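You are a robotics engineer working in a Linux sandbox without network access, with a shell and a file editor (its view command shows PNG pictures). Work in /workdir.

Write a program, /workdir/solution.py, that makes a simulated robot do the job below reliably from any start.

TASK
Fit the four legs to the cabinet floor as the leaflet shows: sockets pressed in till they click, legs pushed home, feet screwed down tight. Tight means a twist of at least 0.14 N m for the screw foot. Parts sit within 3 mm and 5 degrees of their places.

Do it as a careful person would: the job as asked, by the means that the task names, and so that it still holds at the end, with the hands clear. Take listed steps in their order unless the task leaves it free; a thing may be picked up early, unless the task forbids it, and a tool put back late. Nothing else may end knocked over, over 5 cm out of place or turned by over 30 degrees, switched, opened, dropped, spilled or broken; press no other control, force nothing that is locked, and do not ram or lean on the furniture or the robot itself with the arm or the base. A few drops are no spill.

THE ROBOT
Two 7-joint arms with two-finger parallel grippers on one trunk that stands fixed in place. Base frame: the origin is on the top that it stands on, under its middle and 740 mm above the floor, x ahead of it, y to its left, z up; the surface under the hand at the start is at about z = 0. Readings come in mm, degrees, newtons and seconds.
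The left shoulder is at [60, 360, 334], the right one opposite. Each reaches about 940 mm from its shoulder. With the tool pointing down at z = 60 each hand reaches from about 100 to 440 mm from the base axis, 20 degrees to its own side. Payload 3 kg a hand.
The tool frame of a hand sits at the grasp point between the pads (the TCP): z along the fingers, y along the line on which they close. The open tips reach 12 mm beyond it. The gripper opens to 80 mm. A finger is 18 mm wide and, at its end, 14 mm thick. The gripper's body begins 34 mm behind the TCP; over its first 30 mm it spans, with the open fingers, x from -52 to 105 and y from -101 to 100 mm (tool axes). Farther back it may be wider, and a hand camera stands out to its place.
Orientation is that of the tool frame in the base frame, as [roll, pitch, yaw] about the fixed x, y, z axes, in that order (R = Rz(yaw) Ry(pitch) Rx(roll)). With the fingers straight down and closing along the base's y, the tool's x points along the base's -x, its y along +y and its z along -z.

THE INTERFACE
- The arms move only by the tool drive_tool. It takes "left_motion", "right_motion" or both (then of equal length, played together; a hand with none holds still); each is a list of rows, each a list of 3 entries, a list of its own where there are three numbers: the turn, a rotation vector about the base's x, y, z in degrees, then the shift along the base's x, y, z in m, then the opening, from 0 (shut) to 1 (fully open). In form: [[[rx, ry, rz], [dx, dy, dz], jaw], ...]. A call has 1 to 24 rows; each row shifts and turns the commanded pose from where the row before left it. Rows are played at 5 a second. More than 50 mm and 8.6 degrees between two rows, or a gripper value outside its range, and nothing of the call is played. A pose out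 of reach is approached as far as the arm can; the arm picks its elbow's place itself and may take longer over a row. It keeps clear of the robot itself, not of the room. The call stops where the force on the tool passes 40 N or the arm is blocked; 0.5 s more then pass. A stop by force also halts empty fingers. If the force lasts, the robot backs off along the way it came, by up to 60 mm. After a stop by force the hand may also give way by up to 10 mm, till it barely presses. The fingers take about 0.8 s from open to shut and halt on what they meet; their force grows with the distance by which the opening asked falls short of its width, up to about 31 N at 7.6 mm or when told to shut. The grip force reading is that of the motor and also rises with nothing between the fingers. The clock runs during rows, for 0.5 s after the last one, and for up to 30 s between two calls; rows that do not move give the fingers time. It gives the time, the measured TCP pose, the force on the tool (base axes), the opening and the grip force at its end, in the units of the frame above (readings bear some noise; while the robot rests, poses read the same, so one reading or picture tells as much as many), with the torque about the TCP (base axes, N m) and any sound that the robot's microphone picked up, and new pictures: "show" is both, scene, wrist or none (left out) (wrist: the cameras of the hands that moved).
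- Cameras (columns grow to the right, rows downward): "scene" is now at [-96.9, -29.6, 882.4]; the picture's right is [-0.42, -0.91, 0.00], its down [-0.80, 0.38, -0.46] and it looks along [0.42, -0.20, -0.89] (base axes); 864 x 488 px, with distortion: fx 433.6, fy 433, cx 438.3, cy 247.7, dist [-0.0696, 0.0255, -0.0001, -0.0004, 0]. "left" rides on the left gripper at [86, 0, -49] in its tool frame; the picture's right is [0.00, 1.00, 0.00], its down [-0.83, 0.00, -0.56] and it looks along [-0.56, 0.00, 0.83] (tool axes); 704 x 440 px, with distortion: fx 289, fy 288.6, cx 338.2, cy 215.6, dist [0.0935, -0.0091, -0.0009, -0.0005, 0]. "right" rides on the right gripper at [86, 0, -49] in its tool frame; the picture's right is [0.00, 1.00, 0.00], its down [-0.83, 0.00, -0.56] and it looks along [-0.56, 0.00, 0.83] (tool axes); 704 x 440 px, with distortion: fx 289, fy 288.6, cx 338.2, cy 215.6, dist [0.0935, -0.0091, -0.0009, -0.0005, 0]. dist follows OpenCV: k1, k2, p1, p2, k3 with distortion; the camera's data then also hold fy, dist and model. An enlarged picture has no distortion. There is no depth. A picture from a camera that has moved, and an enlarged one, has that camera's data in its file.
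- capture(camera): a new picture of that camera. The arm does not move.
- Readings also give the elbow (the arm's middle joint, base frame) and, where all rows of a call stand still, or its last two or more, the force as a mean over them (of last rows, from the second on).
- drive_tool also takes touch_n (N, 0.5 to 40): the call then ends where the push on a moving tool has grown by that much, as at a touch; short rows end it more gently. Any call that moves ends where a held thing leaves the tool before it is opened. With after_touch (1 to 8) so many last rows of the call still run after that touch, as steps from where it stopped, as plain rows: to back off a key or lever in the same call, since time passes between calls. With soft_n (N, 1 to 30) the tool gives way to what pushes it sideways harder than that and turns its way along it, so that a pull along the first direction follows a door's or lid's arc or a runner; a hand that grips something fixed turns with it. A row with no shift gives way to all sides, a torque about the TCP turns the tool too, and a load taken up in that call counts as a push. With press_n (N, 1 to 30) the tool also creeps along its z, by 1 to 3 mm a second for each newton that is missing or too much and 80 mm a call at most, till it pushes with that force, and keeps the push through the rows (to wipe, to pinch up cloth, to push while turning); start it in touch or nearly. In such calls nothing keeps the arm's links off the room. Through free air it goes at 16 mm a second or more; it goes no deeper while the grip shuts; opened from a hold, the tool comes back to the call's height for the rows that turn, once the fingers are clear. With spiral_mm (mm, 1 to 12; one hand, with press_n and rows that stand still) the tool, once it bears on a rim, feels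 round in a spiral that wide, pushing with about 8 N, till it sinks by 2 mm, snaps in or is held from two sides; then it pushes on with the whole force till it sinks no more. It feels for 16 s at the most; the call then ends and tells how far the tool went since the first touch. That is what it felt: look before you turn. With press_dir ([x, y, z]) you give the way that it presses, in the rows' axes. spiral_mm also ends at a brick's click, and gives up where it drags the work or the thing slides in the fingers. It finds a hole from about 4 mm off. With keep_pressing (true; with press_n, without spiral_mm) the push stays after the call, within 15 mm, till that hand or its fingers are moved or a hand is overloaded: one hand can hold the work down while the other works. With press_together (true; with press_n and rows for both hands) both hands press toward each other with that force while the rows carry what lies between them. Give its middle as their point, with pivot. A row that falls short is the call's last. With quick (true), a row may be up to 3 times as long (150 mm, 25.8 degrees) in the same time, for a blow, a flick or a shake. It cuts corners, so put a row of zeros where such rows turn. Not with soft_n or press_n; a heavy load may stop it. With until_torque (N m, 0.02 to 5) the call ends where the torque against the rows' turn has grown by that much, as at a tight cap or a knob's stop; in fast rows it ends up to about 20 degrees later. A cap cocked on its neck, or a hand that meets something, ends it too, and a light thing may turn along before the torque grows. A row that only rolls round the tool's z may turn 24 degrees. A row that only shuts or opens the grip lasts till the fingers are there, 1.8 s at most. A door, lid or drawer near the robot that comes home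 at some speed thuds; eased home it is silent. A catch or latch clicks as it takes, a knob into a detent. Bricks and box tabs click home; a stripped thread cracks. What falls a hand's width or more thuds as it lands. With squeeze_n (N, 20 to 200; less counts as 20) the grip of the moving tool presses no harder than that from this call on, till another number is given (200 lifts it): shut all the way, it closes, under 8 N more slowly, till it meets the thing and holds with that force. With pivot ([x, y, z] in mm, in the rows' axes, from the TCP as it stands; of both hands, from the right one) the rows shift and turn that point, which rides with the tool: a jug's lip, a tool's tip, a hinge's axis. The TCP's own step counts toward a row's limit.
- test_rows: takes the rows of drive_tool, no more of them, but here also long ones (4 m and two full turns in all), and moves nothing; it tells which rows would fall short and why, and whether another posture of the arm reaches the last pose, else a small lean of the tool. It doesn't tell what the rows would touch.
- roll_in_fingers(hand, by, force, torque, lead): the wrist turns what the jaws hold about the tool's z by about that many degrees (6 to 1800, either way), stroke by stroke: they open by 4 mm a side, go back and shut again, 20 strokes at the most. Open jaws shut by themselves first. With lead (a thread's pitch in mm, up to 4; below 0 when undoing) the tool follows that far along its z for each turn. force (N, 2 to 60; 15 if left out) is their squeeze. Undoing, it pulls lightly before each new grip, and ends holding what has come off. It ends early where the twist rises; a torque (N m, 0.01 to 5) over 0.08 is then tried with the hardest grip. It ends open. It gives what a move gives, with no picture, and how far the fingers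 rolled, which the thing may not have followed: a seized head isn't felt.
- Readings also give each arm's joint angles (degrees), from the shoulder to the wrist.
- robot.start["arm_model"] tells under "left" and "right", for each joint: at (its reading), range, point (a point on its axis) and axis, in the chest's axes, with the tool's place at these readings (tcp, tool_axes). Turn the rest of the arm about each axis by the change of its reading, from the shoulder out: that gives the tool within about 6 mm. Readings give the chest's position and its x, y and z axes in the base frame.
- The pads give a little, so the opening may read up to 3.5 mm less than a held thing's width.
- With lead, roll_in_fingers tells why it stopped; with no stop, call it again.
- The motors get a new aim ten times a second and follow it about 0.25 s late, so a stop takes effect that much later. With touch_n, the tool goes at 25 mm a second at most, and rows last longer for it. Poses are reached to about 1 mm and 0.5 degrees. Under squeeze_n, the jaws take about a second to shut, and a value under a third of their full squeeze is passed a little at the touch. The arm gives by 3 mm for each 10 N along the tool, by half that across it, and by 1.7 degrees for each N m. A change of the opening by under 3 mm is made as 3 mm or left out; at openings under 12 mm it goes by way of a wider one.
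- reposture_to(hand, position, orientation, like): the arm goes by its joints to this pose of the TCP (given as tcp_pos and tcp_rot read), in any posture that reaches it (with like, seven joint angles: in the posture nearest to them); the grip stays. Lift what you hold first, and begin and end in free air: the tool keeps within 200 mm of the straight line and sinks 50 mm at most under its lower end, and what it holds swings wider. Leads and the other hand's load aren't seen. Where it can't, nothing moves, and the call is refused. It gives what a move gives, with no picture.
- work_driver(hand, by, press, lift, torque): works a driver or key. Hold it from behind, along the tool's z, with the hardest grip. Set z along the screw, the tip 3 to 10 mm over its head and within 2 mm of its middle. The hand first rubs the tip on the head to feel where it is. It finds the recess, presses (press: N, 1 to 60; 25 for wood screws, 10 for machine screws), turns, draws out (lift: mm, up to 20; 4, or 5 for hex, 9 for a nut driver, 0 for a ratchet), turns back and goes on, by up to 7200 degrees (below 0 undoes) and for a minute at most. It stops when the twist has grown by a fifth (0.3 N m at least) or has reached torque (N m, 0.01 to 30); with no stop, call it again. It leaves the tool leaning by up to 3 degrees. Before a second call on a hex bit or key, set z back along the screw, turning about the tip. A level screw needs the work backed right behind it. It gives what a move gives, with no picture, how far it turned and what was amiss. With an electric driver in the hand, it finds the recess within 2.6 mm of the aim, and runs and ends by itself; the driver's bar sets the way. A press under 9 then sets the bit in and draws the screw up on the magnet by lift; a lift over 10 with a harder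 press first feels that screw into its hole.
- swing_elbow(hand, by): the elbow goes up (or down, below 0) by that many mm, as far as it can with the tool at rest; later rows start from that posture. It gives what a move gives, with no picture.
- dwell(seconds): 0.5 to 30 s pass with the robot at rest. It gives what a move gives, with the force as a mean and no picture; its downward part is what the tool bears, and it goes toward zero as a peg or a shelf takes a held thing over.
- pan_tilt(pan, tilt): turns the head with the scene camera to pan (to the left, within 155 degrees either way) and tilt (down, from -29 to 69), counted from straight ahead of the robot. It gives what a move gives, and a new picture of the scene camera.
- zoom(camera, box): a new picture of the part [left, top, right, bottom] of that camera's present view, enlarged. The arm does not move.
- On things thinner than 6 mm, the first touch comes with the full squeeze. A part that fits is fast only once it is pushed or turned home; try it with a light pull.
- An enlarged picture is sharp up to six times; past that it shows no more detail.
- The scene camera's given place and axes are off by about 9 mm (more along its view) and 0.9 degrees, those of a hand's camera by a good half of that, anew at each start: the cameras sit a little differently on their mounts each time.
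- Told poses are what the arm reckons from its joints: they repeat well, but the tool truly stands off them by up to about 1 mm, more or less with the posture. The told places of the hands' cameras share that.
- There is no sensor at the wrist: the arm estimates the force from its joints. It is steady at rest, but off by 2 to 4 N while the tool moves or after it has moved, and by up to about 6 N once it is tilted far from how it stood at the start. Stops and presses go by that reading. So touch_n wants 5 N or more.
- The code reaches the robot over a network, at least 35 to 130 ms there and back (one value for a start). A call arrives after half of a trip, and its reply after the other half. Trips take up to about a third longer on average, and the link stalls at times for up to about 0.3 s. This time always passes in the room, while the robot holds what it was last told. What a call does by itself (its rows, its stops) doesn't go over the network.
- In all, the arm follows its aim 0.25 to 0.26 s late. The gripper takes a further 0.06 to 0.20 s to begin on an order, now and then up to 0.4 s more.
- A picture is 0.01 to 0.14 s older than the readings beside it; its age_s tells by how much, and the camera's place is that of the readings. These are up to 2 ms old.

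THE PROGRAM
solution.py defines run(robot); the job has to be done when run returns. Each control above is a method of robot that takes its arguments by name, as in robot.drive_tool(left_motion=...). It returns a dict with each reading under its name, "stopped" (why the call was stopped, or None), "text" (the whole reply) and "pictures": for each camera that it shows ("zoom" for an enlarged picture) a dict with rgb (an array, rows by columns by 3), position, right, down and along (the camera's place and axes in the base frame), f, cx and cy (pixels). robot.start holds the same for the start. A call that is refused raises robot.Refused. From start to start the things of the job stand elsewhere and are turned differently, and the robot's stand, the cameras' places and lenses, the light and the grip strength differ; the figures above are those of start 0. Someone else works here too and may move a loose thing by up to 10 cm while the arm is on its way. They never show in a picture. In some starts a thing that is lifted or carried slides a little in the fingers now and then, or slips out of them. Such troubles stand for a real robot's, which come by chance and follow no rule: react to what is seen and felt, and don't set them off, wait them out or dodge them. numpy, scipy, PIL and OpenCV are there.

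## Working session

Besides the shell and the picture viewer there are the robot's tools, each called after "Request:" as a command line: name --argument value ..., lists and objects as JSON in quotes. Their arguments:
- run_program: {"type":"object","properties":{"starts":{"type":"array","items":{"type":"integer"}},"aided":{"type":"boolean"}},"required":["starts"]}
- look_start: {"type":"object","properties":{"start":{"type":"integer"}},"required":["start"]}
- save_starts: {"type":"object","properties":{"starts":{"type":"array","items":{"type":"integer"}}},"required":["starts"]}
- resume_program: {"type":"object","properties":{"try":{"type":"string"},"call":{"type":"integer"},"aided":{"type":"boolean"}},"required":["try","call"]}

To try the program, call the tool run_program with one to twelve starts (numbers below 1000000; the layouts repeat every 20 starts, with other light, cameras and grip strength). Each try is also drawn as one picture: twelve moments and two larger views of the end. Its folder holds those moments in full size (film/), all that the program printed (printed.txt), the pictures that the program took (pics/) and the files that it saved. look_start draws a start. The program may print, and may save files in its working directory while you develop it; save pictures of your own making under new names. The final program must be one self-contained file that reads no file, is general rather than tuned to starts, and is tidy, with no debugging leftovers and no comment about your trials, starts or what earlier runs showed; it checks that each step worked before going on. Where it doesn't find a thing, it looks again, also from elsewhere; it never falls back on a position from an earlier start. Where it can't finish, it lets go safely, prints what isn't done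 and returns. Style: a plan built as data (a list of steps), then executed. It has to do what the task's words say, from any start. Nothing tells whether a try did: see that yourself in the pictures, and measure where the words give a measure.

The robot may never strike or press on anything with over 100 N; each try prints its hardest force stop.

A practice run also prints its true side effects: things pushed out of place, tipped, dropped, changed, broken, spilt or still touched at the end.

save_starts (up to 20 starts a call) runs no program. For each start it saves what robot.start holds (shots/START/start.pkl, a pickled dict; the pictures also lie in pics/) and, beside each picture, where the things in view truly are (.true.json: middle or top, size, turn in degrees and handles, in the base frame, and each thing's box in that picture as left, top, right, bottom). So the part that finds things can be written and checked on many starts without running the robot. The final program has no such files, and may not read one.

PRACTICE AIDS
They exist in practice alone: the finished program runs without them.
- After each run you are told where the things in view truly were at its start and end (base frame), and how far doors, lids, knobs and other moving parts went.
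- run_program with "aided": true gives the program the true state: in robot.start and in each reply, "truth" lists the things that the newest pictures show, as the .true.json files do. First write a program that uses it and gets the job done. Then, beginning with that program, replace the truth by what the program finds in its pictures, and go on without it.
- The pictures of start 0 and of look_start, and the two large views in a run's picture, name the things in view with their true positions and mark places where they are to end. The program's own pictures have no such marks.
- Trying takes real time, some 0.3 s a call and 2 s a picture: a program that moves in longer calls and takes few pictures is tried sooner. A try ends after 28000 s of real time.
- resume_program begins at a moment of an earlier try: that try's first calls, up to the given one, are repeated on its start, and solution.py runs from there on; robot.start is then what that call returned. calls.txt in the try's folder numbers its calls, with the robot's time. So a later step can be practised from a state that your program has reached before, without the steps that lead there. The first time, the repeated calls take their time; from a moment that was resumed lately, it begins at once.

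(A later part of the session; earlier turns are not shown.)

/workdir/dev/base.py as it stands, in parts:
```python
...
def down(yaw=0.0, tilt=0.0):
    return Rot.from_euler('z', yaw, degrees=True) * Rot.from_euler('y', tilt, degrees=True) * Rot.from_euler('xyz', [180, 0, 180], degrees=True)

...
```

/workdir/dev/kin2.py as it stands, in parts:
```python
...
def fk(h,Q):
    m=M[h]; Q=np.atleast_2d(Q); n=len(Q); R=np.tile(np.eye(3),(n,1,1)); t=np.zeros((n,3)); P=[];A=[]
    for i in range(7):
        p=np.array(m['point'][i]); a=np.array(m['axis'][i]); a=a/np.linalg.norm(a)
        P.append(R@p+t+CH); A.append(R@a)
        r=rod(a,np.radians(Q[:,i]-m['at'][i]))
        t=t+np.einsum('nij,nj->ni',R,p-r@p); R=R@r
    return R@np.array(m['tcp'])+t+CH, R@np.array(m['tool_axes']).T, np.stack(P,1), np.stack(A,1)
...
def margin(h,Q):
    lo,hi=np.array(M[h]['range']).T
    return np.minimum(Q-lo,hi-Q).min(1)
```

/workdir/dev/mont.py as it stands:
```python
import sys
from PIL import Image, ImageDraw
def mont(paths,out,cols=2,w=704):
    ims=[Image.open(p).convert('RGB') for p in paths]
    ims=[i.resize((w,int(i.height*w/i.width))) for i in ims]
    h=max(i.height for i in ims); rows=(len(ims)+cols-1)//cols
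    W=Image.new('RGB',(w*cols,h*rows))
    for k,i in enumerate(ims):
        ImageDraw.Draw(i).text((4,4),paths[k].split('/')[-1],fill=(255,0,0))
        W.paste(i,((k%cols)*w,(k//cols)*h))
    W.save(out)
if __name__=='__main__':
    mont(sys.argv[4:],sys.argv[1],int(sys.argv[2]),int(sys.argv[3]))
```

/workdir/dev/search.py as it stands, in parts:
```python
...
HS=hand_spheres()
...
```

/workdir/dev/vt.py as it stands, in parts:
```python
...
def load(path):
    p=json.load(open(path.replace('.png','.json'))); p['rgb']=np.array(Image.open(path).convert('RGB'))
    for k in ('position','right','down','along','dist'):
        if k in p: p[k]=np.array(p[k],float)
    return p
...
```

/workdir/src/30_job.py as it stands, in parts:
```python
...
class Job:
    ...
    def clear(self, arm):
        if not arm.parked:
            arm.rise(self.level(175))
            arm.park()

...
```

```bash
cd /workdir; for s in 0 3 11; do echo == $s; tail -14 runs/018_start$s/log.txt | cut -c1-250 | sed 's/drive //'; done
```

```text
== 0
122 capture left leg [426.0, 124.0, 62.0] y-90.0 t0;
# sight leg [426.4 123.5  98.5] [426.3 123.4  98.5] 0.99
123 L 6  t 159.4 [426.3, 123.3, 84.6] [180.0, -0.1, 147.1] F [0.1, -0.7, 1.3] Tz 0.0 w 51.5 q [ 29  12   3 149  -2  19   1]
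124 L 1  t 161.1 [426.2, 123.4, 84.6] [180.0, 0.0, 147.1] F [0.2, -0.7, 1.4] Tz -0.01 w 27.4 q [ 29  12   3 149  -2  19   1]
125 L 4  t 162.1 [426.7, 123.6, 187.3] [180.0, 0.2, 147.1] F [-0.3, 0.7, -1.1] Tz 0.02 w 0.0 q [ 29  -5   4 149   1  36   0] stopped in row 4 (left hand): the held thing left the tool; the commanded pose is now the measured one
# FAILED the left arm was stopped: stopped in row 4 (left hand): the held thing left the tool; the commanded pose is now the measured one
126 capture scene
127 test_rows every row is in reach
128 L 8  t 164.4 [250.3, -96.2, 187.2] [179.9, 0.1, 112.7] F [1.1, 1.2, -0.3] Tz 0.07 w 0.0 q [ 45   4  22 138  -2  38   2] heard: thud
129 capture left socket [251.0, -96.0, 39.0] y-101.0 t0;
# sight socket [251.1 -96.5  56.5] [251.1 -97.2  56.5] 0.98
# HELD leg expected centre [250.4 -96.3 163.6]
# FAILED the leg slipped out of the fingers
130 capture scene
== 3
173 capture right leg [426.0, -576.0, 62.0] y-90.0 t0;
# sight leg [ 427.6 -577.3   99.6] [ 427.5 -577.1   99.6] 0.97
174 R 6  t 240.5 [426.6, -577.1, 85.6] [-179.9, 0.0, 149.7] F [0.0, -0.2, -1.1] Tz 0.01 w 52.1 q [-31  10   0 151   0  19   0]
175 R 1  t 241.8 [426.6, -577.1, 85.7] [-179.9, 0.0, 149.7] F [0.0, -0.2, -0.7] Tz 0.01 w 27.6 q [-31  10   0 151   0  19   0]
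176 R 4  t 243.0 [426.3, -577.2, 188.4] [-180.0, 0.2, 149.8] F [0.5, 0.2, -1.8] Tz -0.14 w 0.0 q [-30  -7   0 151   0  36   0] stopped in row 4 (right hand): the held thing left the tool; the commanded pose is now the measured one
# FAILED the right arm was stopped: stopped in row 4 (right hand): the held thing left the tool; the commanded pose is now the measured one
177 capture scene
178 test_rows every row is in reach
179 R 6  t 245.1 [391.2, -357.4, 188.4] [-180.0, 0.2, -179.5] F [0.4, -0.8, -1.0] Tz -0.12 w 0.0 q [ -9 -24  11 167   8  36  -6]
180 capture right socket [391.0, -357.0, 39.0] y-35.0 t0;
# sight socket [ 392.  -356.5   57.6] [ 392.4 -356.4   57.6] 1.0
# HELD leg expected centre [ 392.1 -357.4  164.8]
# FAILED the leg slipped out of the fingers
181 capture scene
== 11
172 capture right leg [426.0, -576.0, 62.0] y-90.0 t0;
# sight leg [ 426.5 -575.1   99.2] [ 426.5 -575.5   99.2] 0.94
173 R 6  t 243.6 [426.5, -576.0, 84.9] [180.0, 0.3, 149.6] F [1.2, 0.7, -0.1] Tz -0.03 w 52.0 q [-30  10   0 151   0  18   0]
174 R 1  t 244.8 [426.5, -576.0, 85.0] [180.0, 0.3, 149.6] F [1.2, 0.6, 0.0] Tz -0.03 w 27.6 q [-30  10   0 151   0  18   0]
175 R 4  t 246.0 [426.4, -576.5, 187.9] [180.0, 0.4, 149.6] F [0.7, 0.7, -0.6] Tz -0.03 w 0.0 q [-30  -7  -1 151   0  35   0] stopped in row 4 (right hand): the held thing left the tool; the commanded pose is now the measured one
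# FAILED the right arm was stopped: stopped in row 4 (right hand): the held thing left the tool; the commanded pose is now the measured one
176 capture scene
177 test_rows every row is in reach
178 R 6  t 248.1 [390.3, -354.9, 188.1] [179.8, -0.2, -179.0] F [0.3, 0.8, 0.1] Tz 0.0 w 0.0 q [ -8 -24  11 167   8  37  -6]
179 capture right socket [391.0, -356.0, 39.0] y-35.0 t0;
# sight socket [ 391.1 -355.2   57.2] [ 390.9 -356.2   57.2] 1.0
# HELD leg expected centre [ 389.9 -354.8  164.8]
# FAILED the leg slipped out of the fingers
180 capture scene
```

```bash
cd /workdir && for s in 5 14; do echo == $s; sed -n '/STEP tighten right near right/,$p' runs/018_start$s/log.txt | cut -c1-250 | sed 's/drive //';  grep -E "capture.*\[39., -35" runs/018_start$s/log.txt | tail -3 | cut -c1-200; done
```

```text
== 5
# STEP tighten right near right
403 L 5  t 744.2 [405.8, -43.7, 206.6] [-178.9, -84.0, -106.0] F [-0.5, 1.8, 2.0] Tz 0.09 w 47.8 q [ 34  16  -4 137 101  79  26]
404 repos L 0  t 747.3 [350.0, 380.2, 359.6] [180.0, 0.0, -179.9] F [0.8, 0.2, -0.3] Tz 0.16 w 47.8 q [ -4 -50   0 157   0  73  -4]
405 repos R 0  t 749.3 [376.8, -340.8, 169.8] [138.3, -13.8, -164.9] F [-2.2, -1.7, 0.6] Tz -0.57 w 55.9 q [ 18  -5 -31 152  31  68 -43] heard: pop stopped (right hand): the force on the tool passed its limit at 48 N (the readings are from after the 
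406 R 12  t 752.0 [279.8, -398.4, 119.6] [140.8, -73.4, 145.7] F [-1.1, -3.8, 4.1] Tz -0.56 w 47.6 q [  5  25 -42 148  43  97 -14] stopped in row 11 (right hand): the force on the tool passed its limit at 47 N (the readings are from after the s
# FAILED the right arm was stopped: stopped in row 11 (right hand): the force on the tool passed its limit at 47 N (the readings are from after the stop); the commanded pose is now the measured one
407 capture scene
== 14
# STEP tighten right near right
403 L 5  t 723.6 [405.0, -42.7, 206.2] [179.0, -84.3, -103.8] F [0.2, 0.5, 1.3] Tz -0.04 w 47.7 q [ 34  16  -5 138 101  80  26]
404 repos L 0  t 726.8 [349.8, 380.7, 360.1] [-179.8, 0.2, -179.9] F [0.5, -0.3, 1.0] Tz 0.09 w 47.7 q [ -4 -50   0 157   0  73  -4]
405 repos R 0  t 729.8 [262.3, -421.0, 207.9] [-178.9, -84.0, 98.9] F [-1.6, -1.5, -0.2] Tz -0.39 w 61.4 q [  0  10 -49 151  34 107   6] heard: pop
406 R 5  t 731.4 [260.6, -410.6, 102.4] [-179.4, -84.0, 99.5] F [-2.7, -1.1, 2.3] Tz -0.43 w 48.3 q [ -3  34 -38 146  44 102 -10]
407 capture right leg [252.0, -357.0, 75.0] y115.0 t0; socket [252.0, -357.0, 39.0] y-161.0 t0; foot [252.0, -357.0, 111.0] y143.0 t0;
# sight foot [ 250.7 -356.7  126.9] [ 251.7 -356.9  126.9] 0.77
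408 R 3  t 732.6 [256.4, -387.4, 89.5] [174.5, -83.1, 105.1] F [-5.1, -3.5, 8.0] Tz -0.95 w 48.3 q [ -2  34 -36 149  47  99 -12]
409 R 2  t 733.6 [257.1, -386.2, 89.0] [173.3, -83.1, 106.2] F [-4.2, -2.7, 13.2] Tz -0.75 w 48.3 q [ -2  34 -36 149  48  99 -12]
410 R 2  t 734.6 [257.6, -386.8, 89.0] [174.1, -83.2, 105.9] F [-4.8, -2.6, 18.7] Tz -0.76 w 48.3 q [ -2  34 -36 148  47  99 -12]
411 R 4  t 736.0 [251.2, -357.0, 84.2] [-155.1, -85.8, 75.7] F [-3.9, -1.8, 1.2] Tz -0.62 w 48.3 q [ -1  36 -32 150  50 100 -11]
412 R 2  t 737.0 [252.0, -357.5, 87.6] [-179.1, -84.4, 99.1] F [-2.4, -1.0, -0.8] Tz -0.41 w 48.3 q [  0  33 -34 152  50  98 -11]
413 R 1  t 738.7 [252.1, -357.5, 87.6] [-179.0, -84.4, 99.1] F [-2.6, -1.1, -0.8] Tz -0.44 w 26.6 q [ -1  33 -34 152  50  98 -11]
414 reposture_to REFUSED it found no way there; nothing moved
# FAILED the left arm finds no way to [ 251. -319.  230.]: it found no way there; nothing moved
415 capture scene
```

```bash
cd /workdir && ls runs/018_start0/pics/*scene.png runs/018_start3/pics/*scene.png; ls runs/018_start0/pics/*png | tail -4; python3 dev/mont.py /tmp/m.png 2 864 $(ls runs/018_start0/pics/*png | tail -4); for s in 0 3 11; do sed -n '/STEP fit_part/,$p' runs/018_start$s/log.txt | grep -E "^[0-9]+ drive" | awk -v s=$s '{for(i=1;i<=NF;i++) if($i=="w") printf "%s ", $(i+1)} END{print ""}'; done
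```

```text
runs/018_start0/pics/000_scene.png
runs/018_start0/pics/006_scene.png
runs/018_start0/pics/150_scene.png
runs/018_start0/pics/154_scene.png
runs/018_start3/pics/000_scene.png
runs/018_start3/pics/006_scene.png
runs/018_start3/pics/208_scene.png
runs/018_start3/pics/212_scene.png
runs/018_start0/pics/145_left.png
runs/018_start0/pics/150_scene.png
runs/018_start0/pics/153_left.png
runs/018_start0/pics/154_scene.png
79.9 79.9 64.1 64.1 38.9 38.9 38.9 38.9 38.9 38.9 54.0 54.0 54.0 54.0 54.0 64.1 64.1 39.2 39.2 39.2 39.2 39.2 39.2 39.2 39.2 54.4 54.4 54.4 54.4 79.9 64.1 64.1 39.6 39.6 39.6 39.6 39.6 39.6 39.6 39.6 53.6 53.6 53.6 53.6 53.6 53.6 53.6 63.4 39.2 39.2 39.2 39.2 39.2 39.2 54.4 54.4 54.4 54.4 54.4 51.5 27.4 0.0 0.0 
79.9 79.9 64.1 64.1 38.9 38.9 38.9 38.9 38.9 38.9 53.8 53.8 53.8 53.8 53.8 63.8 63.8 39.1 39.1 39.1 39.1 39.1 39.1 39.1 54.0 54.0 54.0 54.0 79.9 64.1 64.1 39.1 39.1 39.1 39.1 39.1 39.1 39.1 39.4 54.2 54.2 54.2 54.2 54.2 54.2 54.2 64.3 39.4 39.4 39.4 39.4 39.4 39.4 54.5 54.5 54.5 54.5 54.5 51.4 27.6 27.6 27.6 27.6 27.6 27.6 27.6 42.5 42.5 42.5 42.5 52.6 26.9 26.9 26.9 26.9 26.9 26.9 26.9 42.0 42.0 42.0 54.0 51.1 26.9 26.9 26.9 26.9 26.9 26.9 42.0 42.0 42.0 42.0 52.1 27.6 0.0 0.0 
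80.0 80.0 64.0 64.0 39.0 39.0 39.0 39.0 39.0 39.0 54.0 54.0 54.0 54.0 54.0 64.0 64.0 39.1 39.1 39.1 39.1 39.1 39.1 39.1 54.1 54.1 54.1 54.1 80.0 64.0 64.0 39.3 39.3 39.3 39.3 39.3 39.3 39.3 54.3 54.3 54.3 54.3 54.3 54.3 54.3 64.4 39.4 39.4 39.4 39.4 39.4 39.4 54.3 54.3 54.3 54.3 54.3 51.4 27.6 27.6 27.6 27.6 27.6 27.6 27.6 41.5 41.5 41.5 41.5 51.5 27.0 27.0 26.9 26.9 26.9 26.9 26.9 41.9 41.9 41.9 54.1 51.1 27.0 27.0 27.0 27.0 27.0 27.0 42.0 42.0 42.0 42.0 52.0 27.6 0.0 0.0 
```

View /tmp/m.png

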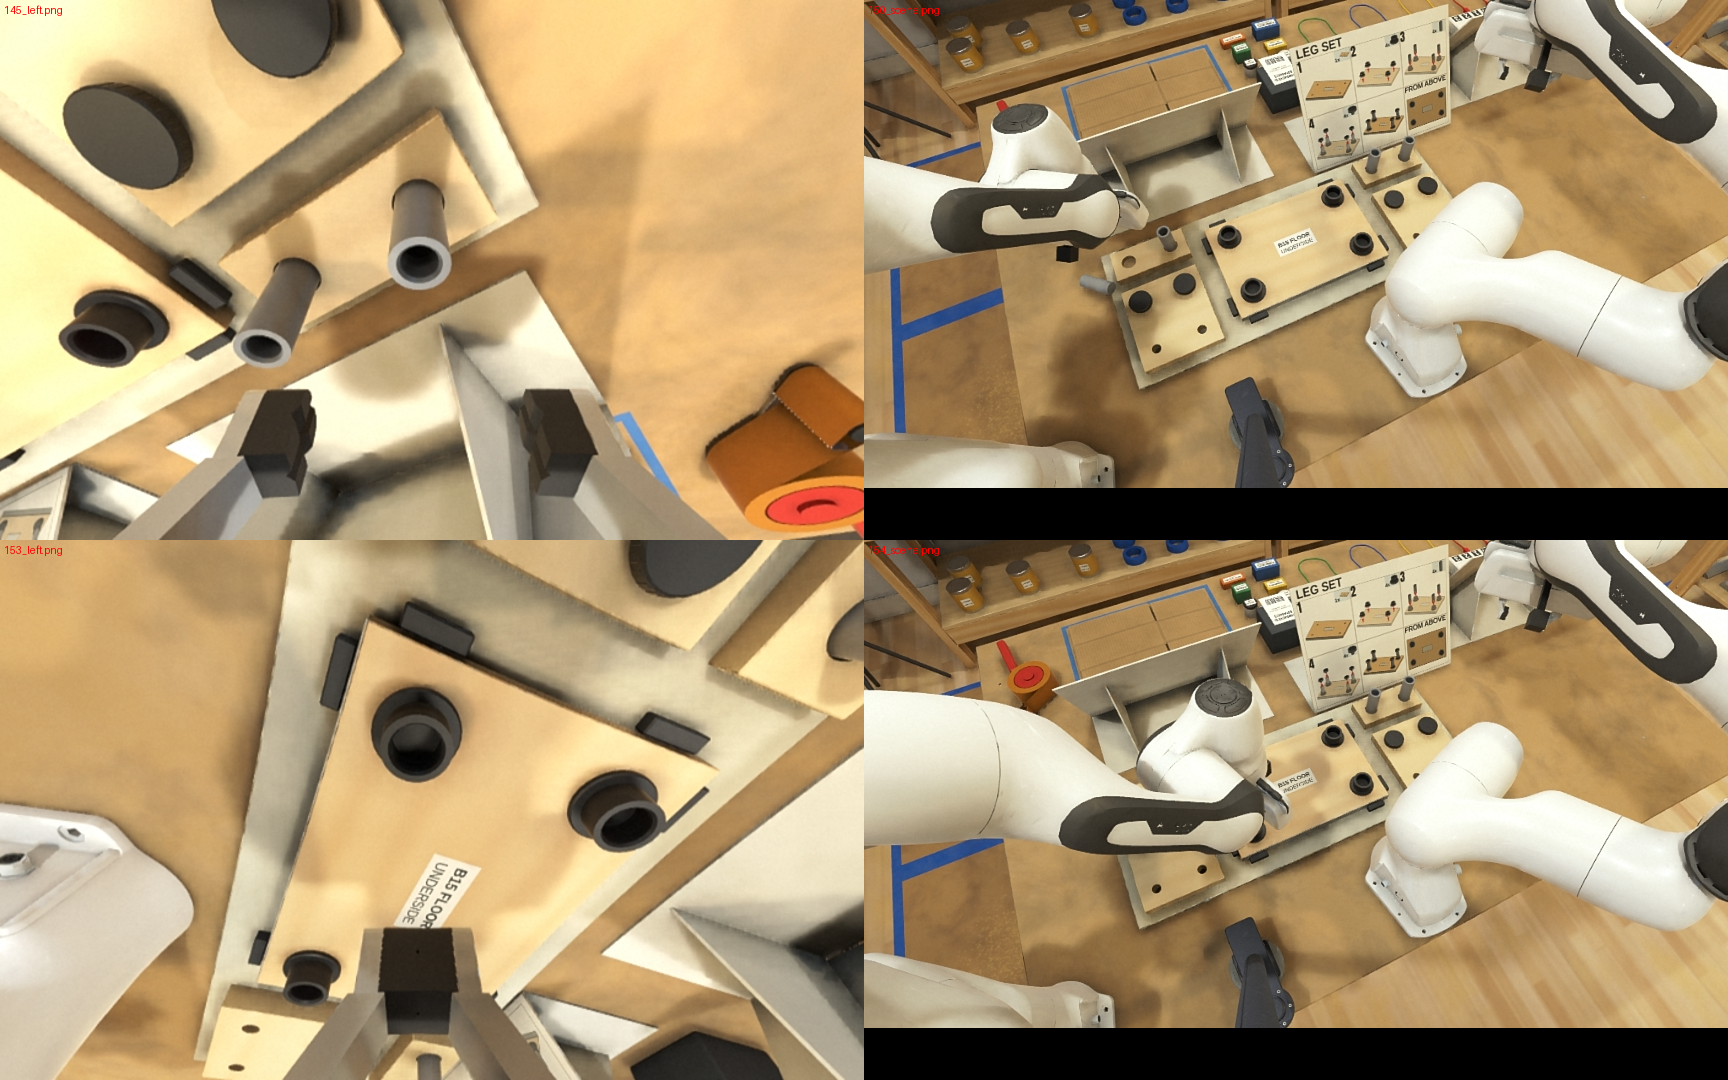

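```bash
cd /workdir && cat > dev/slides.py <<'E'
import pickle, numpy as np, glob, sys
np.set_printoptions(precision=1,suppress=True)
for d in sorted(glob.glob(sys.argv[1])):
    try: f=open(d+'/held.pkl','rb')
    except OSError: continue
    out=[]; n=0
    while True:
        try: h=pickle.load(f)
        except EOFError: break
        L={'socket':37,'leg':75,'foot':32}[h['part']]; n+=1
        c=h['pos']+h['R']@(h['top']-h['axis']*L/2)
        T=[t for t in h['truth'] if h['part'] in t['name']]
        if not T: continue
        t=min(T,key=lambda t:np.linalg.norm(np.array(t['centre'])-c))
        e=h['R'].T@(np.array(t['centre'])-c)
        if np.abs(e).max()>2 or t['tilt']>1: out.append(f"#{n} {h['part']}{h['side'][0]} {e} t{t['tilt']}")
    print(d[-11:],n,*out)
E
python3 dev/slides.py 'runs/018*'; grep -h "^# touch" runs/018*/log.txt | awk '{d[$3]=d[$3] " " $7} END{for(k in d) print k, d[k]}'; grep -h "^# height" runs/018*/log.txt | tr -d '[]' | awk '{d[$3]=d[$3] " " $8"/"$9} END{for(k in d) print k, d[k]}'; grep -h "^# released" runs/018*/log.txt | awk '{printf "%s/%s ", $3,$4}'; grep -h "^# mount" runs/018*/log.txt | cut -c1-62 | awk '{printf "%s; ", $0}'
```

```text
/018_start0 5 #5 legl [  0.3   0.5 124.6] t0
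018_start10 12
018_start11 8 #8 legr [ -1.6  -1.6 125.8] t0
018_start12 12
018_start13 12 #11 footl [-0.1 -0.1  2.6] t0
018_start14 12
/018_start2 12
/018_start3 8 #7 legr [2.5 0.4 0.7] t1 #8 legr [  1.5   0.4 125.8] t0
/018_start5 12 #9 footr [-0.8  0.   8.9] t1
/018_start7 12 #10 footr [-0.3  0.4  4.4] t0
/018_start8 12
/018_start9 12
socket  3.0 2.9 1.4 4.3 3.1 4.1 3.3 4.2 2.4 3.5 1.1 2.9 2.5 4.6 2.8 4.0 2.9 3.1 4.1 1.6 3.0 3.8 4.0 1.3 2.3 2.7 3.0 3.0 3.9 3.3 2.8 3.8 2.9 3.4 2.8 3.1 3.9 3.7 2.6 4.1 3.0 3.1 1.2 2.5 3.0 3.0 2.7 4.2
leg  19.8 20.2 19.8 19.8 20.1 19.8 20.3 19.6 19.9 20.1 20.0 20.0 20.1 20.0 19.9 20.1 19.9 20.0 20.0 19.9 20.0 20.0 19.9 19.8 19.9 19.5 20.2 20.1 20.1 20.1 20.7 19.9 20.1 19.9 19.9 19.9 20.1 19.9 20.0 20.1 20.0 20.2
foot  4.9 4.7 4.9 5.0 4.7 4.6 4.8 4.7 4.9 4.8 2.1 4.7 5.2 4.9 4.8 5.2 5.0 4.7 4.7 4.6 -4.1 5.1 4.8 4.7 5.0 0.9 5.0 4.8 4.7 4.9 4.8 4.8 4.8 4.71 5.3 3.2
socket  -0./1.0 0.2/1.0 0.3/0.98 -0.5/1.0 0.5/1.0 0.9/1.0 0.6/0.98 0.2/0.98 0.4/1.0 0.7/1.0 0.1/0.98 0.2/1.0 0.5/0.98 0.7/1.0 0.4/1.0 0.4/1.0 -0.1/0.98 0.3/0.94 0.4/0.96 0.5/1.0 0.2/1.0 0.3/0.98 0.3/0.98 -0.5/1.0 0.4/1.0 0.3/0.98 0.6/0.98 0.6/1.0 1.5/0.96 1.8/0.98 0.4/1.0 0.2/1.0 0.5/1.0 0.5/0.98 -0.4/0.98 -0.7/1.0 0.3/1.0 0.5/1.0 -0.3/0.98 -0.7/1.0 0./1.0 0.2/0.96 0.7/0.98 0.5/0.96 1.2/0.98 1.3/1.0 0.9/1.0 0.1/1.0
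leg  1.1/0.95 1.5/0.92 1.7/0.86 0.9/0.94 0.4/0.95 0.2/0.98 1.4/0.9 1.1/0.97 1.4/0.91 1.7/0.93 1.5/0.95 -0.2/0.96 1.4/0.94 1.1/0.93 1.2/0.94 1./0.95 0.9/0.94 2.1/0.91 2./0.94 1.1/0.92 1.7/0.94 1./0.94 1.8/0.94 1.1/0.96 1.3/0.93 2.4/0.88 1.3/0.95 1.1/0.92 1.4/0.9 0.9/0.96 1.6/0.88 1.9/0.96 1.5/0.92 1.4/0.93 1./0.95 1.2/0.95 1.3/0.91 0.8/0.98 1.6/0.94 1.5/0.96 1.2/0.9 2.3/0.91
foot  1.5/0.86 2.1/0.89 1./0.88 0.9/0.82 1.2/0.86 1.9/0.88 1./0.96 1./0.82 0.6/0.88 0.9/0.88 1.2/0.91 1.1/0.84 0.7/0.79 1.4/0.91 0.7/0.88 0.3/0.86 0.9/0.86 1.7/0.91 0.9/0.88 0.9/0.86 1.5/0.86 3.1/0.86 0.4/0.91 0.2/0.88 1.1/0.93 1.7/0.89 0./0.89 0./0.86 0.6/0.88 1.3/0.88 1.5/0.88 1.5/0.84 1.8/0.86 2.3/0.93 1.3/0.96 1.5/0.88
0.64/0.63 0.38/0.4 0.29/0.39 0.51/0.49 0.32/0.23 0.34/0.27 0.46/0.52 0.56/0.7 0.47/0.47 0.29/0.29 0.32/0.26 0.63/0.54 0.34/0.27 0.29/0.19 0.48/0.62 0.5/0.58 0.29/0.26 0.3/0.27 0.49/0.46 # mount left [-0.6  1.2  4.6  0.3  0.   0.3] 0.32 11 {'near le; # mount right [-0.1  2.2  0.2  0.3  0.3  0.5] 0.24 11 {'near l; # mount left [-1.7 -1.1  2.9  0.1 -0.3 -0.1] 0.12 11 {'near le; # mount right [ 2.   1.5 13.3 -0.1 -0.2 -0.1] 0.23 11 {'near l; # mount left [-0.8 -1.   2.3  0.4  0.2 -0.1] 0.1 11 {'near lef; # mount right [ 1.5  3.5 -1.5 -0.3 -0.2 -0.2] 0.22 11 {'near l; # mount left [-0.8  2.5 -4.4 -0.4  0.7 -0.1] 0.14 11 {'near le; # mount right [-1.   1.5 12.1 -0.1 -0.6  0.1] 0.1 11 {'near le; # mount left [ 0.9 -2.4  2.6 -0.2 -0.   0.1] 0.19 11 {'near le; # mount right [-1.3 -2.4  1.1  0.2  0.1 -0.1] 0.13 10 {'near l; # mount left [ 2.5 -0.5  3.2 -0.2  0.1  0.1] 0.29 11 {'near le; # mount right [ 0.1  0.5  0.8  0.2 -0.2  0.2] 0.14 11 {'near l; # mount left [ 6.4 -0.2  7.8 -0.2  0.2  0.3] 0.2 11 {'near lef; # mount right [ 0.6 -4.2 12.3 -0.  -0.3 -0.4] 0.16 11 {'near l; # mount left [ 2.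   4.4 -1.3 -0.1 -0.2  0.3] 0.19 11 {'near le; # mount right [-1.1  2.   1.7 -0.2 -0.5 -0.2] 0.21 11 {'near l; # mount left [ 0.8 -2.1 -3.9 -0.4  0.4 -0.2] 0.27 11 {'near le; # mount right [  2.5   2.4 -11.2  -0.2  -0.2  -0. ] 0.12 10 {'; # mount left [ 5.6 -3.9 -0.1 -0.2 -0.3 -0.3] 0.12 11 {'near le; # mount right [-2.3 -2.7 -6.   0.4 -0.2  0.4] 0.23 11 {'near l; # mount left [ 0.   4.   5.4 -0.4  0.7  0.1] 0.15 11 {'near le; # mount right [ 0.1 -1.1  5.9  0.1 -0.   0.2] 0.26 11 {'near l; # mount left [ 0.   6.3 -6.1 -0.2 -0.1 -0.1] 0.26 11 {'near le; # mount right [ 3.6  3.5 -1.5  0.3  0.1  0.5] 0.24 10 {'near l; 
```

```bash
cd /workdir/dev && cat kin2.py; cat > paths.py <<'E'
from search import *
import re
def spheres(h,Q):
    T,R,P,A=fk(h,Q)
    C=[T[:,None]+np.einsum('nij,kj->nki',R,np.vstack([HS[:,:3],[[0,40,4],[0,-40,4],[0,0,4]]]))]; r=[HS[:,3],[9,9,9]]
    for u in np.linspace(0,1,6): C.append((P[:,4]*(1-u)+P[:,3]*u)[:,None]); r.append([62])
    for u in (-60,60): C.append((P[:,4]+A[:,5]*u)[:,None]); r.append([52])
    for u in (-50,50): C.append((P[:,3]+A[:,3]*u)[:,None]); r.append([60])
    return np.concatenate(C,1),np.concatenate(r)
def gaps(h,Q,dx):
    C,r=spheres(h,Q)
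    def box(lo,hi):
        lo=np.array(lo)+[dx,0,0]; hi=np.array(hi)+[dx,0,0]
        return (np.linalg.norm(np.maximum(0,np.maximum(lo-C,C-hi)),axis=2)-r).min(1)
    leaf=np.min([box([492,-790,0],[700,-290,40]),box([530,-790,0],[700,-290,150]),box([560,-790,0],[700,-290,265]),box([530,-265,0],[720,155,60]),box([570,-265,0],[720,155,265])],0)
    parts=np.min([box([228,-380,0],[414,-73,139]),box([180,-600,0],[445,150,99])],0)
    return parts,leaf
if __name__=='__main__':
    last={'L':None,'R':None}; dx=int(sys.argv[2]); step=''
    for l in open(sys.argv[1]):
        if 'STEP' in l: step=l[7:].strip()
        m=re.match(r'(\d+) (drive|repos) ([LR]) .* q \[([^\]]*)\]',l)
        if not m: continue
        q=np.array(m[4].split(),float); h={'L':'left','R':'right'}[m[3]]
        if last[m[3]] is not None:
            Q=np.linspace(last[m[3]],q,25); parts,leaf=gaps(h,Q,dx)
            if (m[2]=='repos' and parts.min()<45) or leaf.min()<25: print(m[1],m[2],m[3],step,'| parts %.0f (ends %.0f %.0f) leaf %.0f'%(parts.min(),parts[0],parts[-1],leaf.min()),last[m[3]],q)
        last[m[3]]=q
E
python3 paths.py ../runs/018_start2/log.txt 0; echo; python3 paths.py ../runs/016_start1/log.txt 50
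```

```text
import numpy as np, pickle
from scipy.spatial.transform import Rotation as Rot
d=pickle.load(open('/workdir/shots/0/start.pkl','rb'))
M=d['arm_model']; CH=np.array([0,0,334.])
def down(yaw=0.0, tilt=0.0):
    return (Rot.from_euler('z', yaw, degrees=True) * Rot.from_euler('y', tilt, degrees=True) * Rot.from_euler('xyz', [180, 0, 180], degrees=True)).as_matrix()
def rod(a,th):
    K=np.array([[0,-a[2],a[1]],[a[2],0,-a[0]],[-a[1],a[0],0]])
    return np.eye(3)+np.sin(th)[:,None,None]*K+(1-np.cos(th))[:,None,None]*(K@K)
def fk(h,Q):
    m=M[h]; Q=np.atleast_2d(Q); n=len(Q); R=np.tile(np.eye(3),(n,1,1)); t=np.zeros((n,3)); P=[];A=[]
    for i in range(7):
        p=np.array(m['point'][i]); a=np.array(m['axis'][i]); a=a/np.linalg.norm(a)
        P.append(R@p+t+CH); A.append(R@a)
        r=rod(a,np.radians(Q[:,i]-m['at'][i]))
        t=t+np.einsum('nij,nj->ni',R,p-r@p); R=R@r
    return R@np.array(m['tcp'])+t+CH, R@np.array(m['tool_axes']).T, np.stack(P,1), np.stack(A,1)
def ik(h,p,R,Q,it=40,mar=3):
    lo,hi=np.array(M[h]['range']).T; Q=Q.copy()
    for _ in range(it):
        T,Rr,P,A=fk(h,Q)
        e=np.c_[p-T,200*Rot.from_matrix(R@Rr.transpose(0,2,1)).as_rotvec()]
        J=np.concatenate([np.cross(A,T[:,None]-P),200*A],2).transpose(0,2,1)
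        dq=np.einsum('nji,nj->ni',J,np.linalg.solve(J@J.transpose(0,2,1)+100*np.eye(6),e[...,None])[...,0])
        dq=np.degrees(dq); dq*=np.minimum(1,25/(np.abs(dq).max(1,keepdims=True)+1e-9))
        Q=np.clip(Q+dq,lo+mar,hi-mar)
    return Q,np.linalg.norm(e,axis=1)
def seeds(h,n=200,seed=0):
    lo,hi=np.array(M[h]['range']).T
    return np.random.default_rng(seed).uniform(lo,hi,(n,7))
def margin(h,Q):
    lo,hi=np.array(M[h]['range']).T
    return np.minimum(Q-lo,hi-Q).min(1)
35 repos R fit_part right socket far left | parts 51 (ends 51 139) leaf 17 [  34.   -7.    3.  148.    0.   40. -102.] [-31. -26.  -2. 155.   0.  72.   0.]
45 drive R fit_part right socket far left | parts 8 (ends 40 28) leaf 2 [-38. -23.   1. 171.   0.  62.   0.] [  7.  26.  34. 114. -13.  75.  10.]
47 drive R fit_part right socket far left | parts -19 (ends 28 -19) leaf 21 [  7.  26.  34. 114. -13.  75.  10.] [  6.  27.  32. 129. -16.  60.  12.]
360 repos L tighten left near left | parts 16 (ends 68 62) leaf 118 [ 58.  42.  25.  77. -18.  65.   9.] [ 36.   2.   3. 158. 112.  76.  18.]
408 repos R tighten right near right | parts -9 (ends 73 59) leaf 44 [ 44. -14. -15. 153.  26.  38. -96.] [ -3.   9. -46. 151.  34. 106.   7.]

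349 repos L tighten left near left | parts 14 (ends 70 60) leaf 118 [ 61.  44.  16.  71. -12.  66.   6.] [ 37.   7.  -2. 151. 106.  77.  21.]
392 drive L tighten left far left | parts -44 (ends -44 -43) leaf 25 [ 32.  40.   1. 120. 104.  78.  20.] [ 28.  39.  -2. 122.  99.  82.  19.]
393 drive L tighten right near right | parts -43 (ends -43 64) leaf 25 [ 28.  39.  -2. 122.  99.  82.  19.] [ 27.  21.  -1. 129.  97.  80.  30.]
395 repos R tighten right near right | parts -9 (ends 71 60) leaf 51 [ 44.  -7. -18. 146.  28.  38. -95.] [  1.  15. -44. 144.  41. 110.   8.]
419 drive R tighten right far right | parts -29 (ends 64 -29) leaf 10 [ -1.  27. -34. 124.  55. 116.  16.] [ -4.  42. -28. 120.  59. 111.   8.]
421 drive R tighten right far right | parts -44 (ends -29 -44) leaf 13 [ -4.  42. -28. 120.  59. 111.   8.] [ -2.  43. -28. 122.  61. 109.   7.]
422 drive R tighten right far right | parts -45 (ends -44 -45) leaf 20 [ -2.  43. -28. 122.  61. 109.   7.] [  1.  41. -27. 126.  63. 107.   7.]
423 drive R tighten right far right | parts -45 (ends -45 -42) leaf 20 [  1.  41. -27. 126.  63. 107.   7.] [  1.  41. -27. 125.  63. 107.   7.]
437 drive R tighten right far right | parts -42 (ends -42 -42) leaf 20 [  1.  41. -27. 125.  63. 107.   7.] [  1.  41. -27. 125.  63. 107.   7.]
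438 drive R tighten right far right | parts -42 (ends -42 -38) leaf 8 [  1.  41. -27. 125.  63. 107.   7.] [ -4.  44. -28. 118.  59. 111.   7.]
440 drive R finish | parts -38 (ends -38 58) leaf 6 [ -4.  44. -28. 118.  59. 111.   7.] [ -1.  27. -33. 125.  56. 115.  17.]
```

```bash
cd /workdir/dev && cat > duo.py <<'E'
from paths import *
def body(h,Q):
    C,r=spheres(h,Q); T,R,P,A=fk(h,Q); X=[];rr=[]
    for u in (-60,0,60): X.append(P[:,1]+A[:,1]*u); rr.append(65)
    for u in np.linspace(0,1,5): X.append(P[:,1]+A[:,2]*u*300); rr.append(58)
    for z in (60,140,220): X.append(P[:,1]*[1,1,0]+[0,0,z]); rr.append(72 if z<100 else 60)
    return np.concatenate([C,np.stack(X,1)],1),np.r_[r,rr]
def duo(QL,QR):
    a,ra=body('left',QL); b,rb=body('right',QR)
    D=np.linalg.norm(a[:,None,:,None]-b[None,:,None],axis=-1)-ra[:,None]-rb
    D[:,:,:len(HS)+3,:len(HS)+3]=99
    return D.min((2,3))
def near(h,p,R,like):
    Q,e=ik(h,p,R,np.array([like],float),it=60); return Q[0],e[0]
if __name__=='__main__':
  for dx in (0,50):
    top=np.array([251+dx,-356,128.])
    for az in (100,110,120):
      R=down(az+180,84); p=np.array([251+dx,-356,88.])
      Q,e=ik('right',p,R,np.array([0,33,-34,152,50,98,-11])+np.linspace(-1,1,13)[:,None]*[45,0,0,0,0,0,0]); Q=Q[e<1]
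      room,selfc=clear('right',Q,dx,(251,-356))
      L=[]
      for yaw,d in ((az+170,0),(az+170,50),(az+170,110),(az+150,0)):
          Rl=down(yaw,-20); q,e=near('left',top-d*Rl[:,2],Rl,[75,45,0,80,0,60,-165]); L.append(q)
      print(dx,az,L[0],L[2]); D=duo(np.array(L),Q)
      for i in range(0,len(Q),2): print('   ',Q[i],'m%.0f room%.0f self%.0f'%(margin('right',Q)[i],room[i],selfc[i]),D[:,i])
E
python3 duo.py; sed -n '/STEP tighten right near right/,/released/p' ../runs/016_start1/log.txt | grep -E "repos|359|^40[345]" | cut -c1-170
```

```text
0 100 [ 92.  43. -19.  95.  36.  29. -40.] [ 93.  27. -21. 105.  27.  33. -35.]
    [-20.  28. -17. 153.  45.  90.  -5.] m21 room10 self26 [-32. -18.   8. -16.]
    [-14.  29. -23. 153.  47.  92.  -7.] m21 room10 self26 [-28. -15.  14. -11.]
    [ -7.  31. -28. 152.  49.  94.  -9.] m22 room10 self26 [-22. -10.  21.  -5.]
    [  0.  33. -34. 152.  50.  97. -11.] m22 room10 self26 [-16.  -5.  27.   2.]
    [  7.  36. -39. 152.  52. 101. -14.] m22 room10 self26 [-10.   1.  34.   8.]
    [ 12.  39. -44. 151.  54. 105. -16.] m23 room10 self26 [-4.  6. 14. 14.]
    [ 17.  43. -47. 151.  56. 108. -18.] m23 room10 self26 [ 1.  9. -4. 12.]
0 110 [ 96.  44. -24.  95.  36.  27. -28.] [ 99.  27. -26. 106.  24.  31. -21.]
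    [-18.  28. -15. 150.  39.  90.  -4.] m24 room10 self43 [-37. -27.  -1. -23.]
    [-11.  30. -21. 150.  41.  93.  -6.] m24 room10 self43 [-32. -23.   6. -18.]
    [ -4.  31. -27. 149.  43.  95.  -8.] m25 room10 self43 [-27. -19.  12. -12.]
    [  3.  33. -32. 149.  45.  98. -11.] m25 room10 self43 [-21. -14.  19.  -5.]
    [  9.  36. -38. 148.  47. 101. -13.] m26 room10 self43 [-15.  -8.  18.   1.]
    [ 15.  39. -43. 148.  49. 104. -16.] m26 room10 self43 [-9. -2. -1.  7.]
    [ 20.  43. -47. 147.  51. 107. -18.] m27 room10 self43 [ -4.   3. -20.  10.]
0 120 [101.  45. -28.  95.  35.  27. -16.] [104.  28. -31. 106.  22.  31.  -8.]
    [-15.  29. -13. 147.  34.  91.  -3.] m27 room6 self60 [-40. -35.  -4. -29.]
    [ -8.  30. -19. 147.  36.  93.  -5.] m27 room6 self60 [-35. -31.   3. -23.]
    [ -1.  32. -25. 146.  38.  95.  -8.] m28 room6 self60 [-30. -27.  10. -18.]
    [  5.  34. -31. 146.  40.  98. -10.] m28 room6 self60 [-25. -22.  13. -11.]
    [ 12.  36. -36. 145.  42. 100. -13.] m29 room6 self60 [-19. -16.   3.  -5.]
    [ 18.  40. -41. 145.  44. 104. -16.] m29 room6 self60 [-13. -10. -17.   2.]
    [ 24.  43. -45. 144.  46. 107. -18.] m30 room6 self60 [ -8. -11. -36.   7.]
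50 100 [ 87.  45. -19.  90.  37.  31. -43.] [ 89.  30. -21. 100.  29.  36. -39.]
    [-19.  29. -14. 147.  49.  92.  -1.] m27 room10 self72 [ 8. 17. 50. 29.]
    [-13.  30. -20. 147.  50.  94.  -3.] m27 room10 self72 [14. 23. 54. 35.]
    [ -6.  32. -26. 146.  52.  97.  -5.] m28 room10 self72 [20. 28. 57. 41.]
    [  1.  34. -32. 146.  54. 100.  -7.] m28 room10 self72 [27. 34. 42. 48.]
    [  7.  37. -37. 146.  56. 104.  -9.] m28 room10 self72 [33. 38. 20. 50.]
    [ 13.  40. -42. 145.  58. 107. -11.] m29 room10 self72 [36. 22. -4. 44.]
    [ 18.  43. -46. 145.  60. 111. -13.] m29 room10 self72 [ 30.   1. -25.  34.]
50 110 [ 91.  46. -23.  91.  37.  30. -32.] [ 94.  30. -25. 101.  27.  34. -27.]
    [-17.  30. -13. 143.  42.  93.  -0.] m31 room10 self88 [ 1.  6. 37. 20.]
    [-10.  31. -19. 143.  44.  96.  -2.] m31 room10 self88 [ 7. 11. 41. 26.]
    [ -4.  33. -24. 143.  46.  98.  -4.] m31 room10 self88 [13. 17. 45. 33.]
    [  3.  35. -30. 142.  48. 101.  -6.] m32 room10 self88 [19. 23. 33. 39.]
    [  9.  37. -36. 142.  50. 104.  -9.] m32 room10 self88 [26. 29. 13. 44.]
    [ 15.  41. -41. 141.  52. 108. -11.] m33 room10 self88 [32. 18. -7. 38.]
    [ 21.  44. -45. 141.  54. 111. -13.] m33 room10 self88 [ 26.  -0. -25.  26.]
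50 120 [ 95.  47. -28.  91.  36.  29. -20.] [ 99.  31. -30. 102.  25.  33. -14.]
    [-15.  32. -11. 140.  36.  95.   1.] m34 room6 self105 [-5. -4. 24. 12.]
    [ -8.  33. -17. 139.  38.  97.  -2.] m35 room6 self105 [ 1.  1. 28. 18.]
    [ -2.  34. -23. 139.  40.  99.  -4.] m35 room6 self105 [ 7.  6. 32. 24.]
    [  5.  36. -29. 139.  42. 102.  -6.] m35 room6 self105 [13. 12. 26. 31.]
    [ 11.  38. -34. 138.  44. 104.  -9.] m36 room6 self105 [20. 19.  9. 37.]
    [ 17.  41. -40. 138.  46. 108. -11.] m36 room6 self105 [26. 17. -7. 33.]
    [ 23.  45. -44. 137.  48. 111. -14.] m37 room6 self105 [ 22.   3. -20.  21.]
394 repos L 0  t 725.0 [349.7, 380.0, 360.2] [-179.9, 0.0, 180.0] F [-1.1, -0.6, 0.1] Tz -0.07 w 47.9 q [ -4 -50   0 157   0  73  -4]
395 repos R 0  t 728.2 [314.4, -423.2, 208.2] [178.8, -84.0, 101.2] F [0.6, 3.9, 0.6] Tz 0.23 w 60.5 q [  1  15 -44 144  41 110   8]
399 drive R 4  t 732.3 [303.7, -359.1, 88.0] [-179.2, -84.0, 99.3] F [0.2, 2.4, 1.2] Tz 0.03 w 48.5 q [  0  34 -31 145  54 100  -6]
400 drive R 1  t 733.4 [303.7, -359.2, 88.0] [-179.5, -83.9, 99.5] F [0.3, 2.5, 1.4] Tz 0.03 w 27.1 q [  0  34 -31 145  54 100  -6]
401 repos L 0  t 736.5 [302.3, -321.1, 230.5] [-179.9, 19.9, 90.3] F [0.2, 0.9, 1.8] Tz -0.3 w 47.9 q [ 64  28   7 100   7  33 -26]
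403 drive L 3  t 737.8 [304.3, -346.1, 156.9] [-179.9, 20.0, 89.8] F [-0.7, -0.6, -0.4] Tz -0.05 w 60.9 q [ 64  39   7  95   6  28 -26]
404 drive L 4  t 739.1 [303.7, -356.2, 128.3] [179.6, 20.1, 90.0] F [-1.1, -0.6, -0.4] Tz 0.08 w 60.9 q [ 65  43   6  92   5  26 -25]
405 drive L 1  t 740.7 [303.0, -357.3, 128.3] [179.8, 20.1, 90.1] F [-3.8, -1.1, -0.4] Tz -0.04 w 44.4 q [ 65  43   6  92   5  26 -25]
```

```bash
cd /workdir/dev && cat > duo2.py <<'E'
from duo import *
res=[]
for az in (80,90,100,110):
  for q1 in (-15,-5,5,15):
    H={}
    for dx in (0,50):
      R=down(az+180,84); p=np.array([251+dx,-356,88.])
      Q,e=ik('right',p,R,np.array([0,33,-34,152,50,98,-11])+np.linspace(-1,1,61)[:,None]*[60,0,0,0,0,0,0]); Q=Q[e<1]
      if len(Q): H[dx]=Q[np.abs(Q[:,0]-q1).argmin()]
    if len(H)<2: continue
    selfc=min(clear('right',H[dx][None],dx,(251,-356))[1][0] for dx in H)
    for rel in (110,130,150,170,190,210):
      for tilt in (-20,-30):
        for sw in (-20,0,20,40):
          D=[];Ms=[]
          for dx in (0,50):
            L=[]
            for r,d in ((0,0),(-35,0),(0,80)):
              Rl=down(az+rel+r,tilt); q,e=near('left',np.array([251+dx,-356,128.])-d*Rl[:,2],Rl,[75-sw,45,sw,90,-sw*.7,30,az+rel+r-285]); L.append(q if e<1 else q*np.nan)
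            D.append(duo(np.array(L),H[dx][None])[:,0]); Ms.append(margin('left',np.array(L)).min())
            if dx==0: L0=L[0]
          if not np.isnan(D).any(): res.append((min(np.min(D),selfc+10,np.min(Ms)*2),az,q1,rel,tilt,sw,np.array(D).ravel(),selfc,L0,H[0]))
res.sort(key=lambda r:-r[0])
for r in res[:14]: print('%.0f'%r[0],*r[1:7],'self %.0f'%r[7],*r[8:])
print()
for r in [r for r in res if r[1]==100 and r[3]==170 and r[4]==-20][:8]: print('%.0f'%r[0],*r[1:7],'self %.0f'%r[7],*r[8:])
E
time python3 duo2.py
```

```text
49 110 -5 150 -30 40 [49. 63. 56. 95. 65. 99.] self 43 [ 41.  48.  36. 100. -30.  15. -13.] [ -5.  31. -26. 149.  43.  94.  -8.]
49 110 5 150 -30 40 [49. 57. 66. 95. 60. 83.] self 43 [ 41.  48.  36. 100. -30.  15. -13.] [  5.  34. -35. 149.  46.  99. -12.]
49 110 -5 150 -30 20 [49. 63. 56. 81. 65. 99.] self 43 [ 49.  44.  27. 101.  -9.  12. -27.] [ -5.  31. -26. 149.  43.  94.  -8.]
49 110 5 150 -30 20 [49. 57. 66. 90. 60. 83.] self 43 [ 49.  44.  27. 101.  -9.  12. -27.] [  5.  34. -35. 149.  46.  99. -12.]
48 110 -15 150 -30 40 [49. 64. 48. 95. 65. 92.] self 43 [ 41.  48.  36. 100. -30.  15. -13.] [-15.  29. -17. 150.  40.  91.  -5.]
46 110 -15 150 -30 20 [46. 57. 48. 73. 65. 92.] self 43 [ 49.  44.  27. 101.  -9.  12. -27.] [-15.  29. -17. 150.  40.  91.  -5.]
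42 110 15 150 -30 20 [49. 47. 56. 77. 49. 42.] self 43 [ 49.  44.  27. 101.  -9.  12. -27.] [ 15.  39. -43. 148.  49. 104. -16.]
42 110 15 150 -30 40 [49. 47. 56. 77. 49. 42.] self 43 [ 41.  48.  36. 100. -30.  15. -13.] [ 15.  39. -43. 148.  49. 104. -16.]
42 110 15 150 -30 0 [43. 47. 56. 77. 49. 42.] self 43 [ 58.  42.  18. 101.  12.  12. -42.] [ 15.  39. -43. 148.  49. 104. -16.]
41 110 -15 130 -30 20 [47. 41. 82. 82. 43. 99.] self 43 [ 42.  48.  35.  97.  -1.  23. -55.] [-15.  29. -17. 150.  40.  91.  -5.]
41 110 -15 130 -30 40 [68. 41. 85. 82. 43. 99.] self 43 [ 34.  54.  45.  96. -21.  25. -43.] [-15.  29. -17. 150.  40.  91.  -5.]
41 110 -5 150 -20 40 [46. 54. 41. 85. 56. 62.] self 43 [ 44.  48.  35.  94. -29.  29. -11.] [ -5.  31. -26. 149.  43.  94.  -8.]
40 110 -5 130 -30 20 [55. 40. 89. 82. 42. 99.] self 43 [ 42.  48.  35.  97.  -1.  23. -55.] [ -5.  31. -26. 149.  43.  94.  -8.]
40 110 -5 130 -30 40 [75. 40. 93. 82. 42. 99.] self 43 [ 34.  54.  45.  96. -21.  25. -43.] [ -5.  31. -26. 149.  43.  94.  -8.]

36 100 5 170 -20 20 [36. 50. 40. 72. 67. 36.] self 26 [ 58.  43.  19.  96. -14.  24.  -9.] [  5.  35. -38. 152.  52. 100. -13.]
36 100 5 170 -20 40 [36. 66. 40. 80. 67. 36.] self 26 [ 47.  46.  31.  95. -32.  27.   2.] [  5.  35. -38. 152.  52. 100. -13.]
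30 100 -5 170 -20 20 [31. 40. 30. 63. 81. 67.] self 26 [ 58.  43.  19.  96. -14.  24.  -9.] [ -5.  31. -29. 152.  49.  95. -10.]
30 100 -5 170 -20 40 [36. 57. 30. 82. 82. 67.] self 26 [ 47.  46.  31.  95. -32.  27.   2.] [ -5.  31. -29. 152.  49.  95. -10.]
21 100 -15 170 -20 20 [25. 32. 21. 55. 72. 67.] self 26 [ 58.  43.  19.  96. -14.  24.  -9.] [-15.  29. -21. 153.  46.  91.  -7.]
21 100 -15 170 -20 40 [36. 48. 21. 74. 82. 67.] self 26 [ 47.  46.  31.  95. -32.  27.   2.] [-15.  29. -21. 153.  46.  91.  -7.]
18 100 5 170 -20 0 [18. 36. 36. 54. 67. 36.] self 26 [ 70.  41.   6.  97.   5.  24. -21.] [  5.  35. -38. 152.  52. 100. -13.]
9 100 -5 170 -20 0 [ 9. 25. 28. 44. 70. 60.] self 26 [ 70.  41.   6.  97.   5.  24. -21.] [ -5.  31. -29. 152.  49.  95. -10.]
real	1m39.110s
user	1m34.388s
sys	0m0.089s
```

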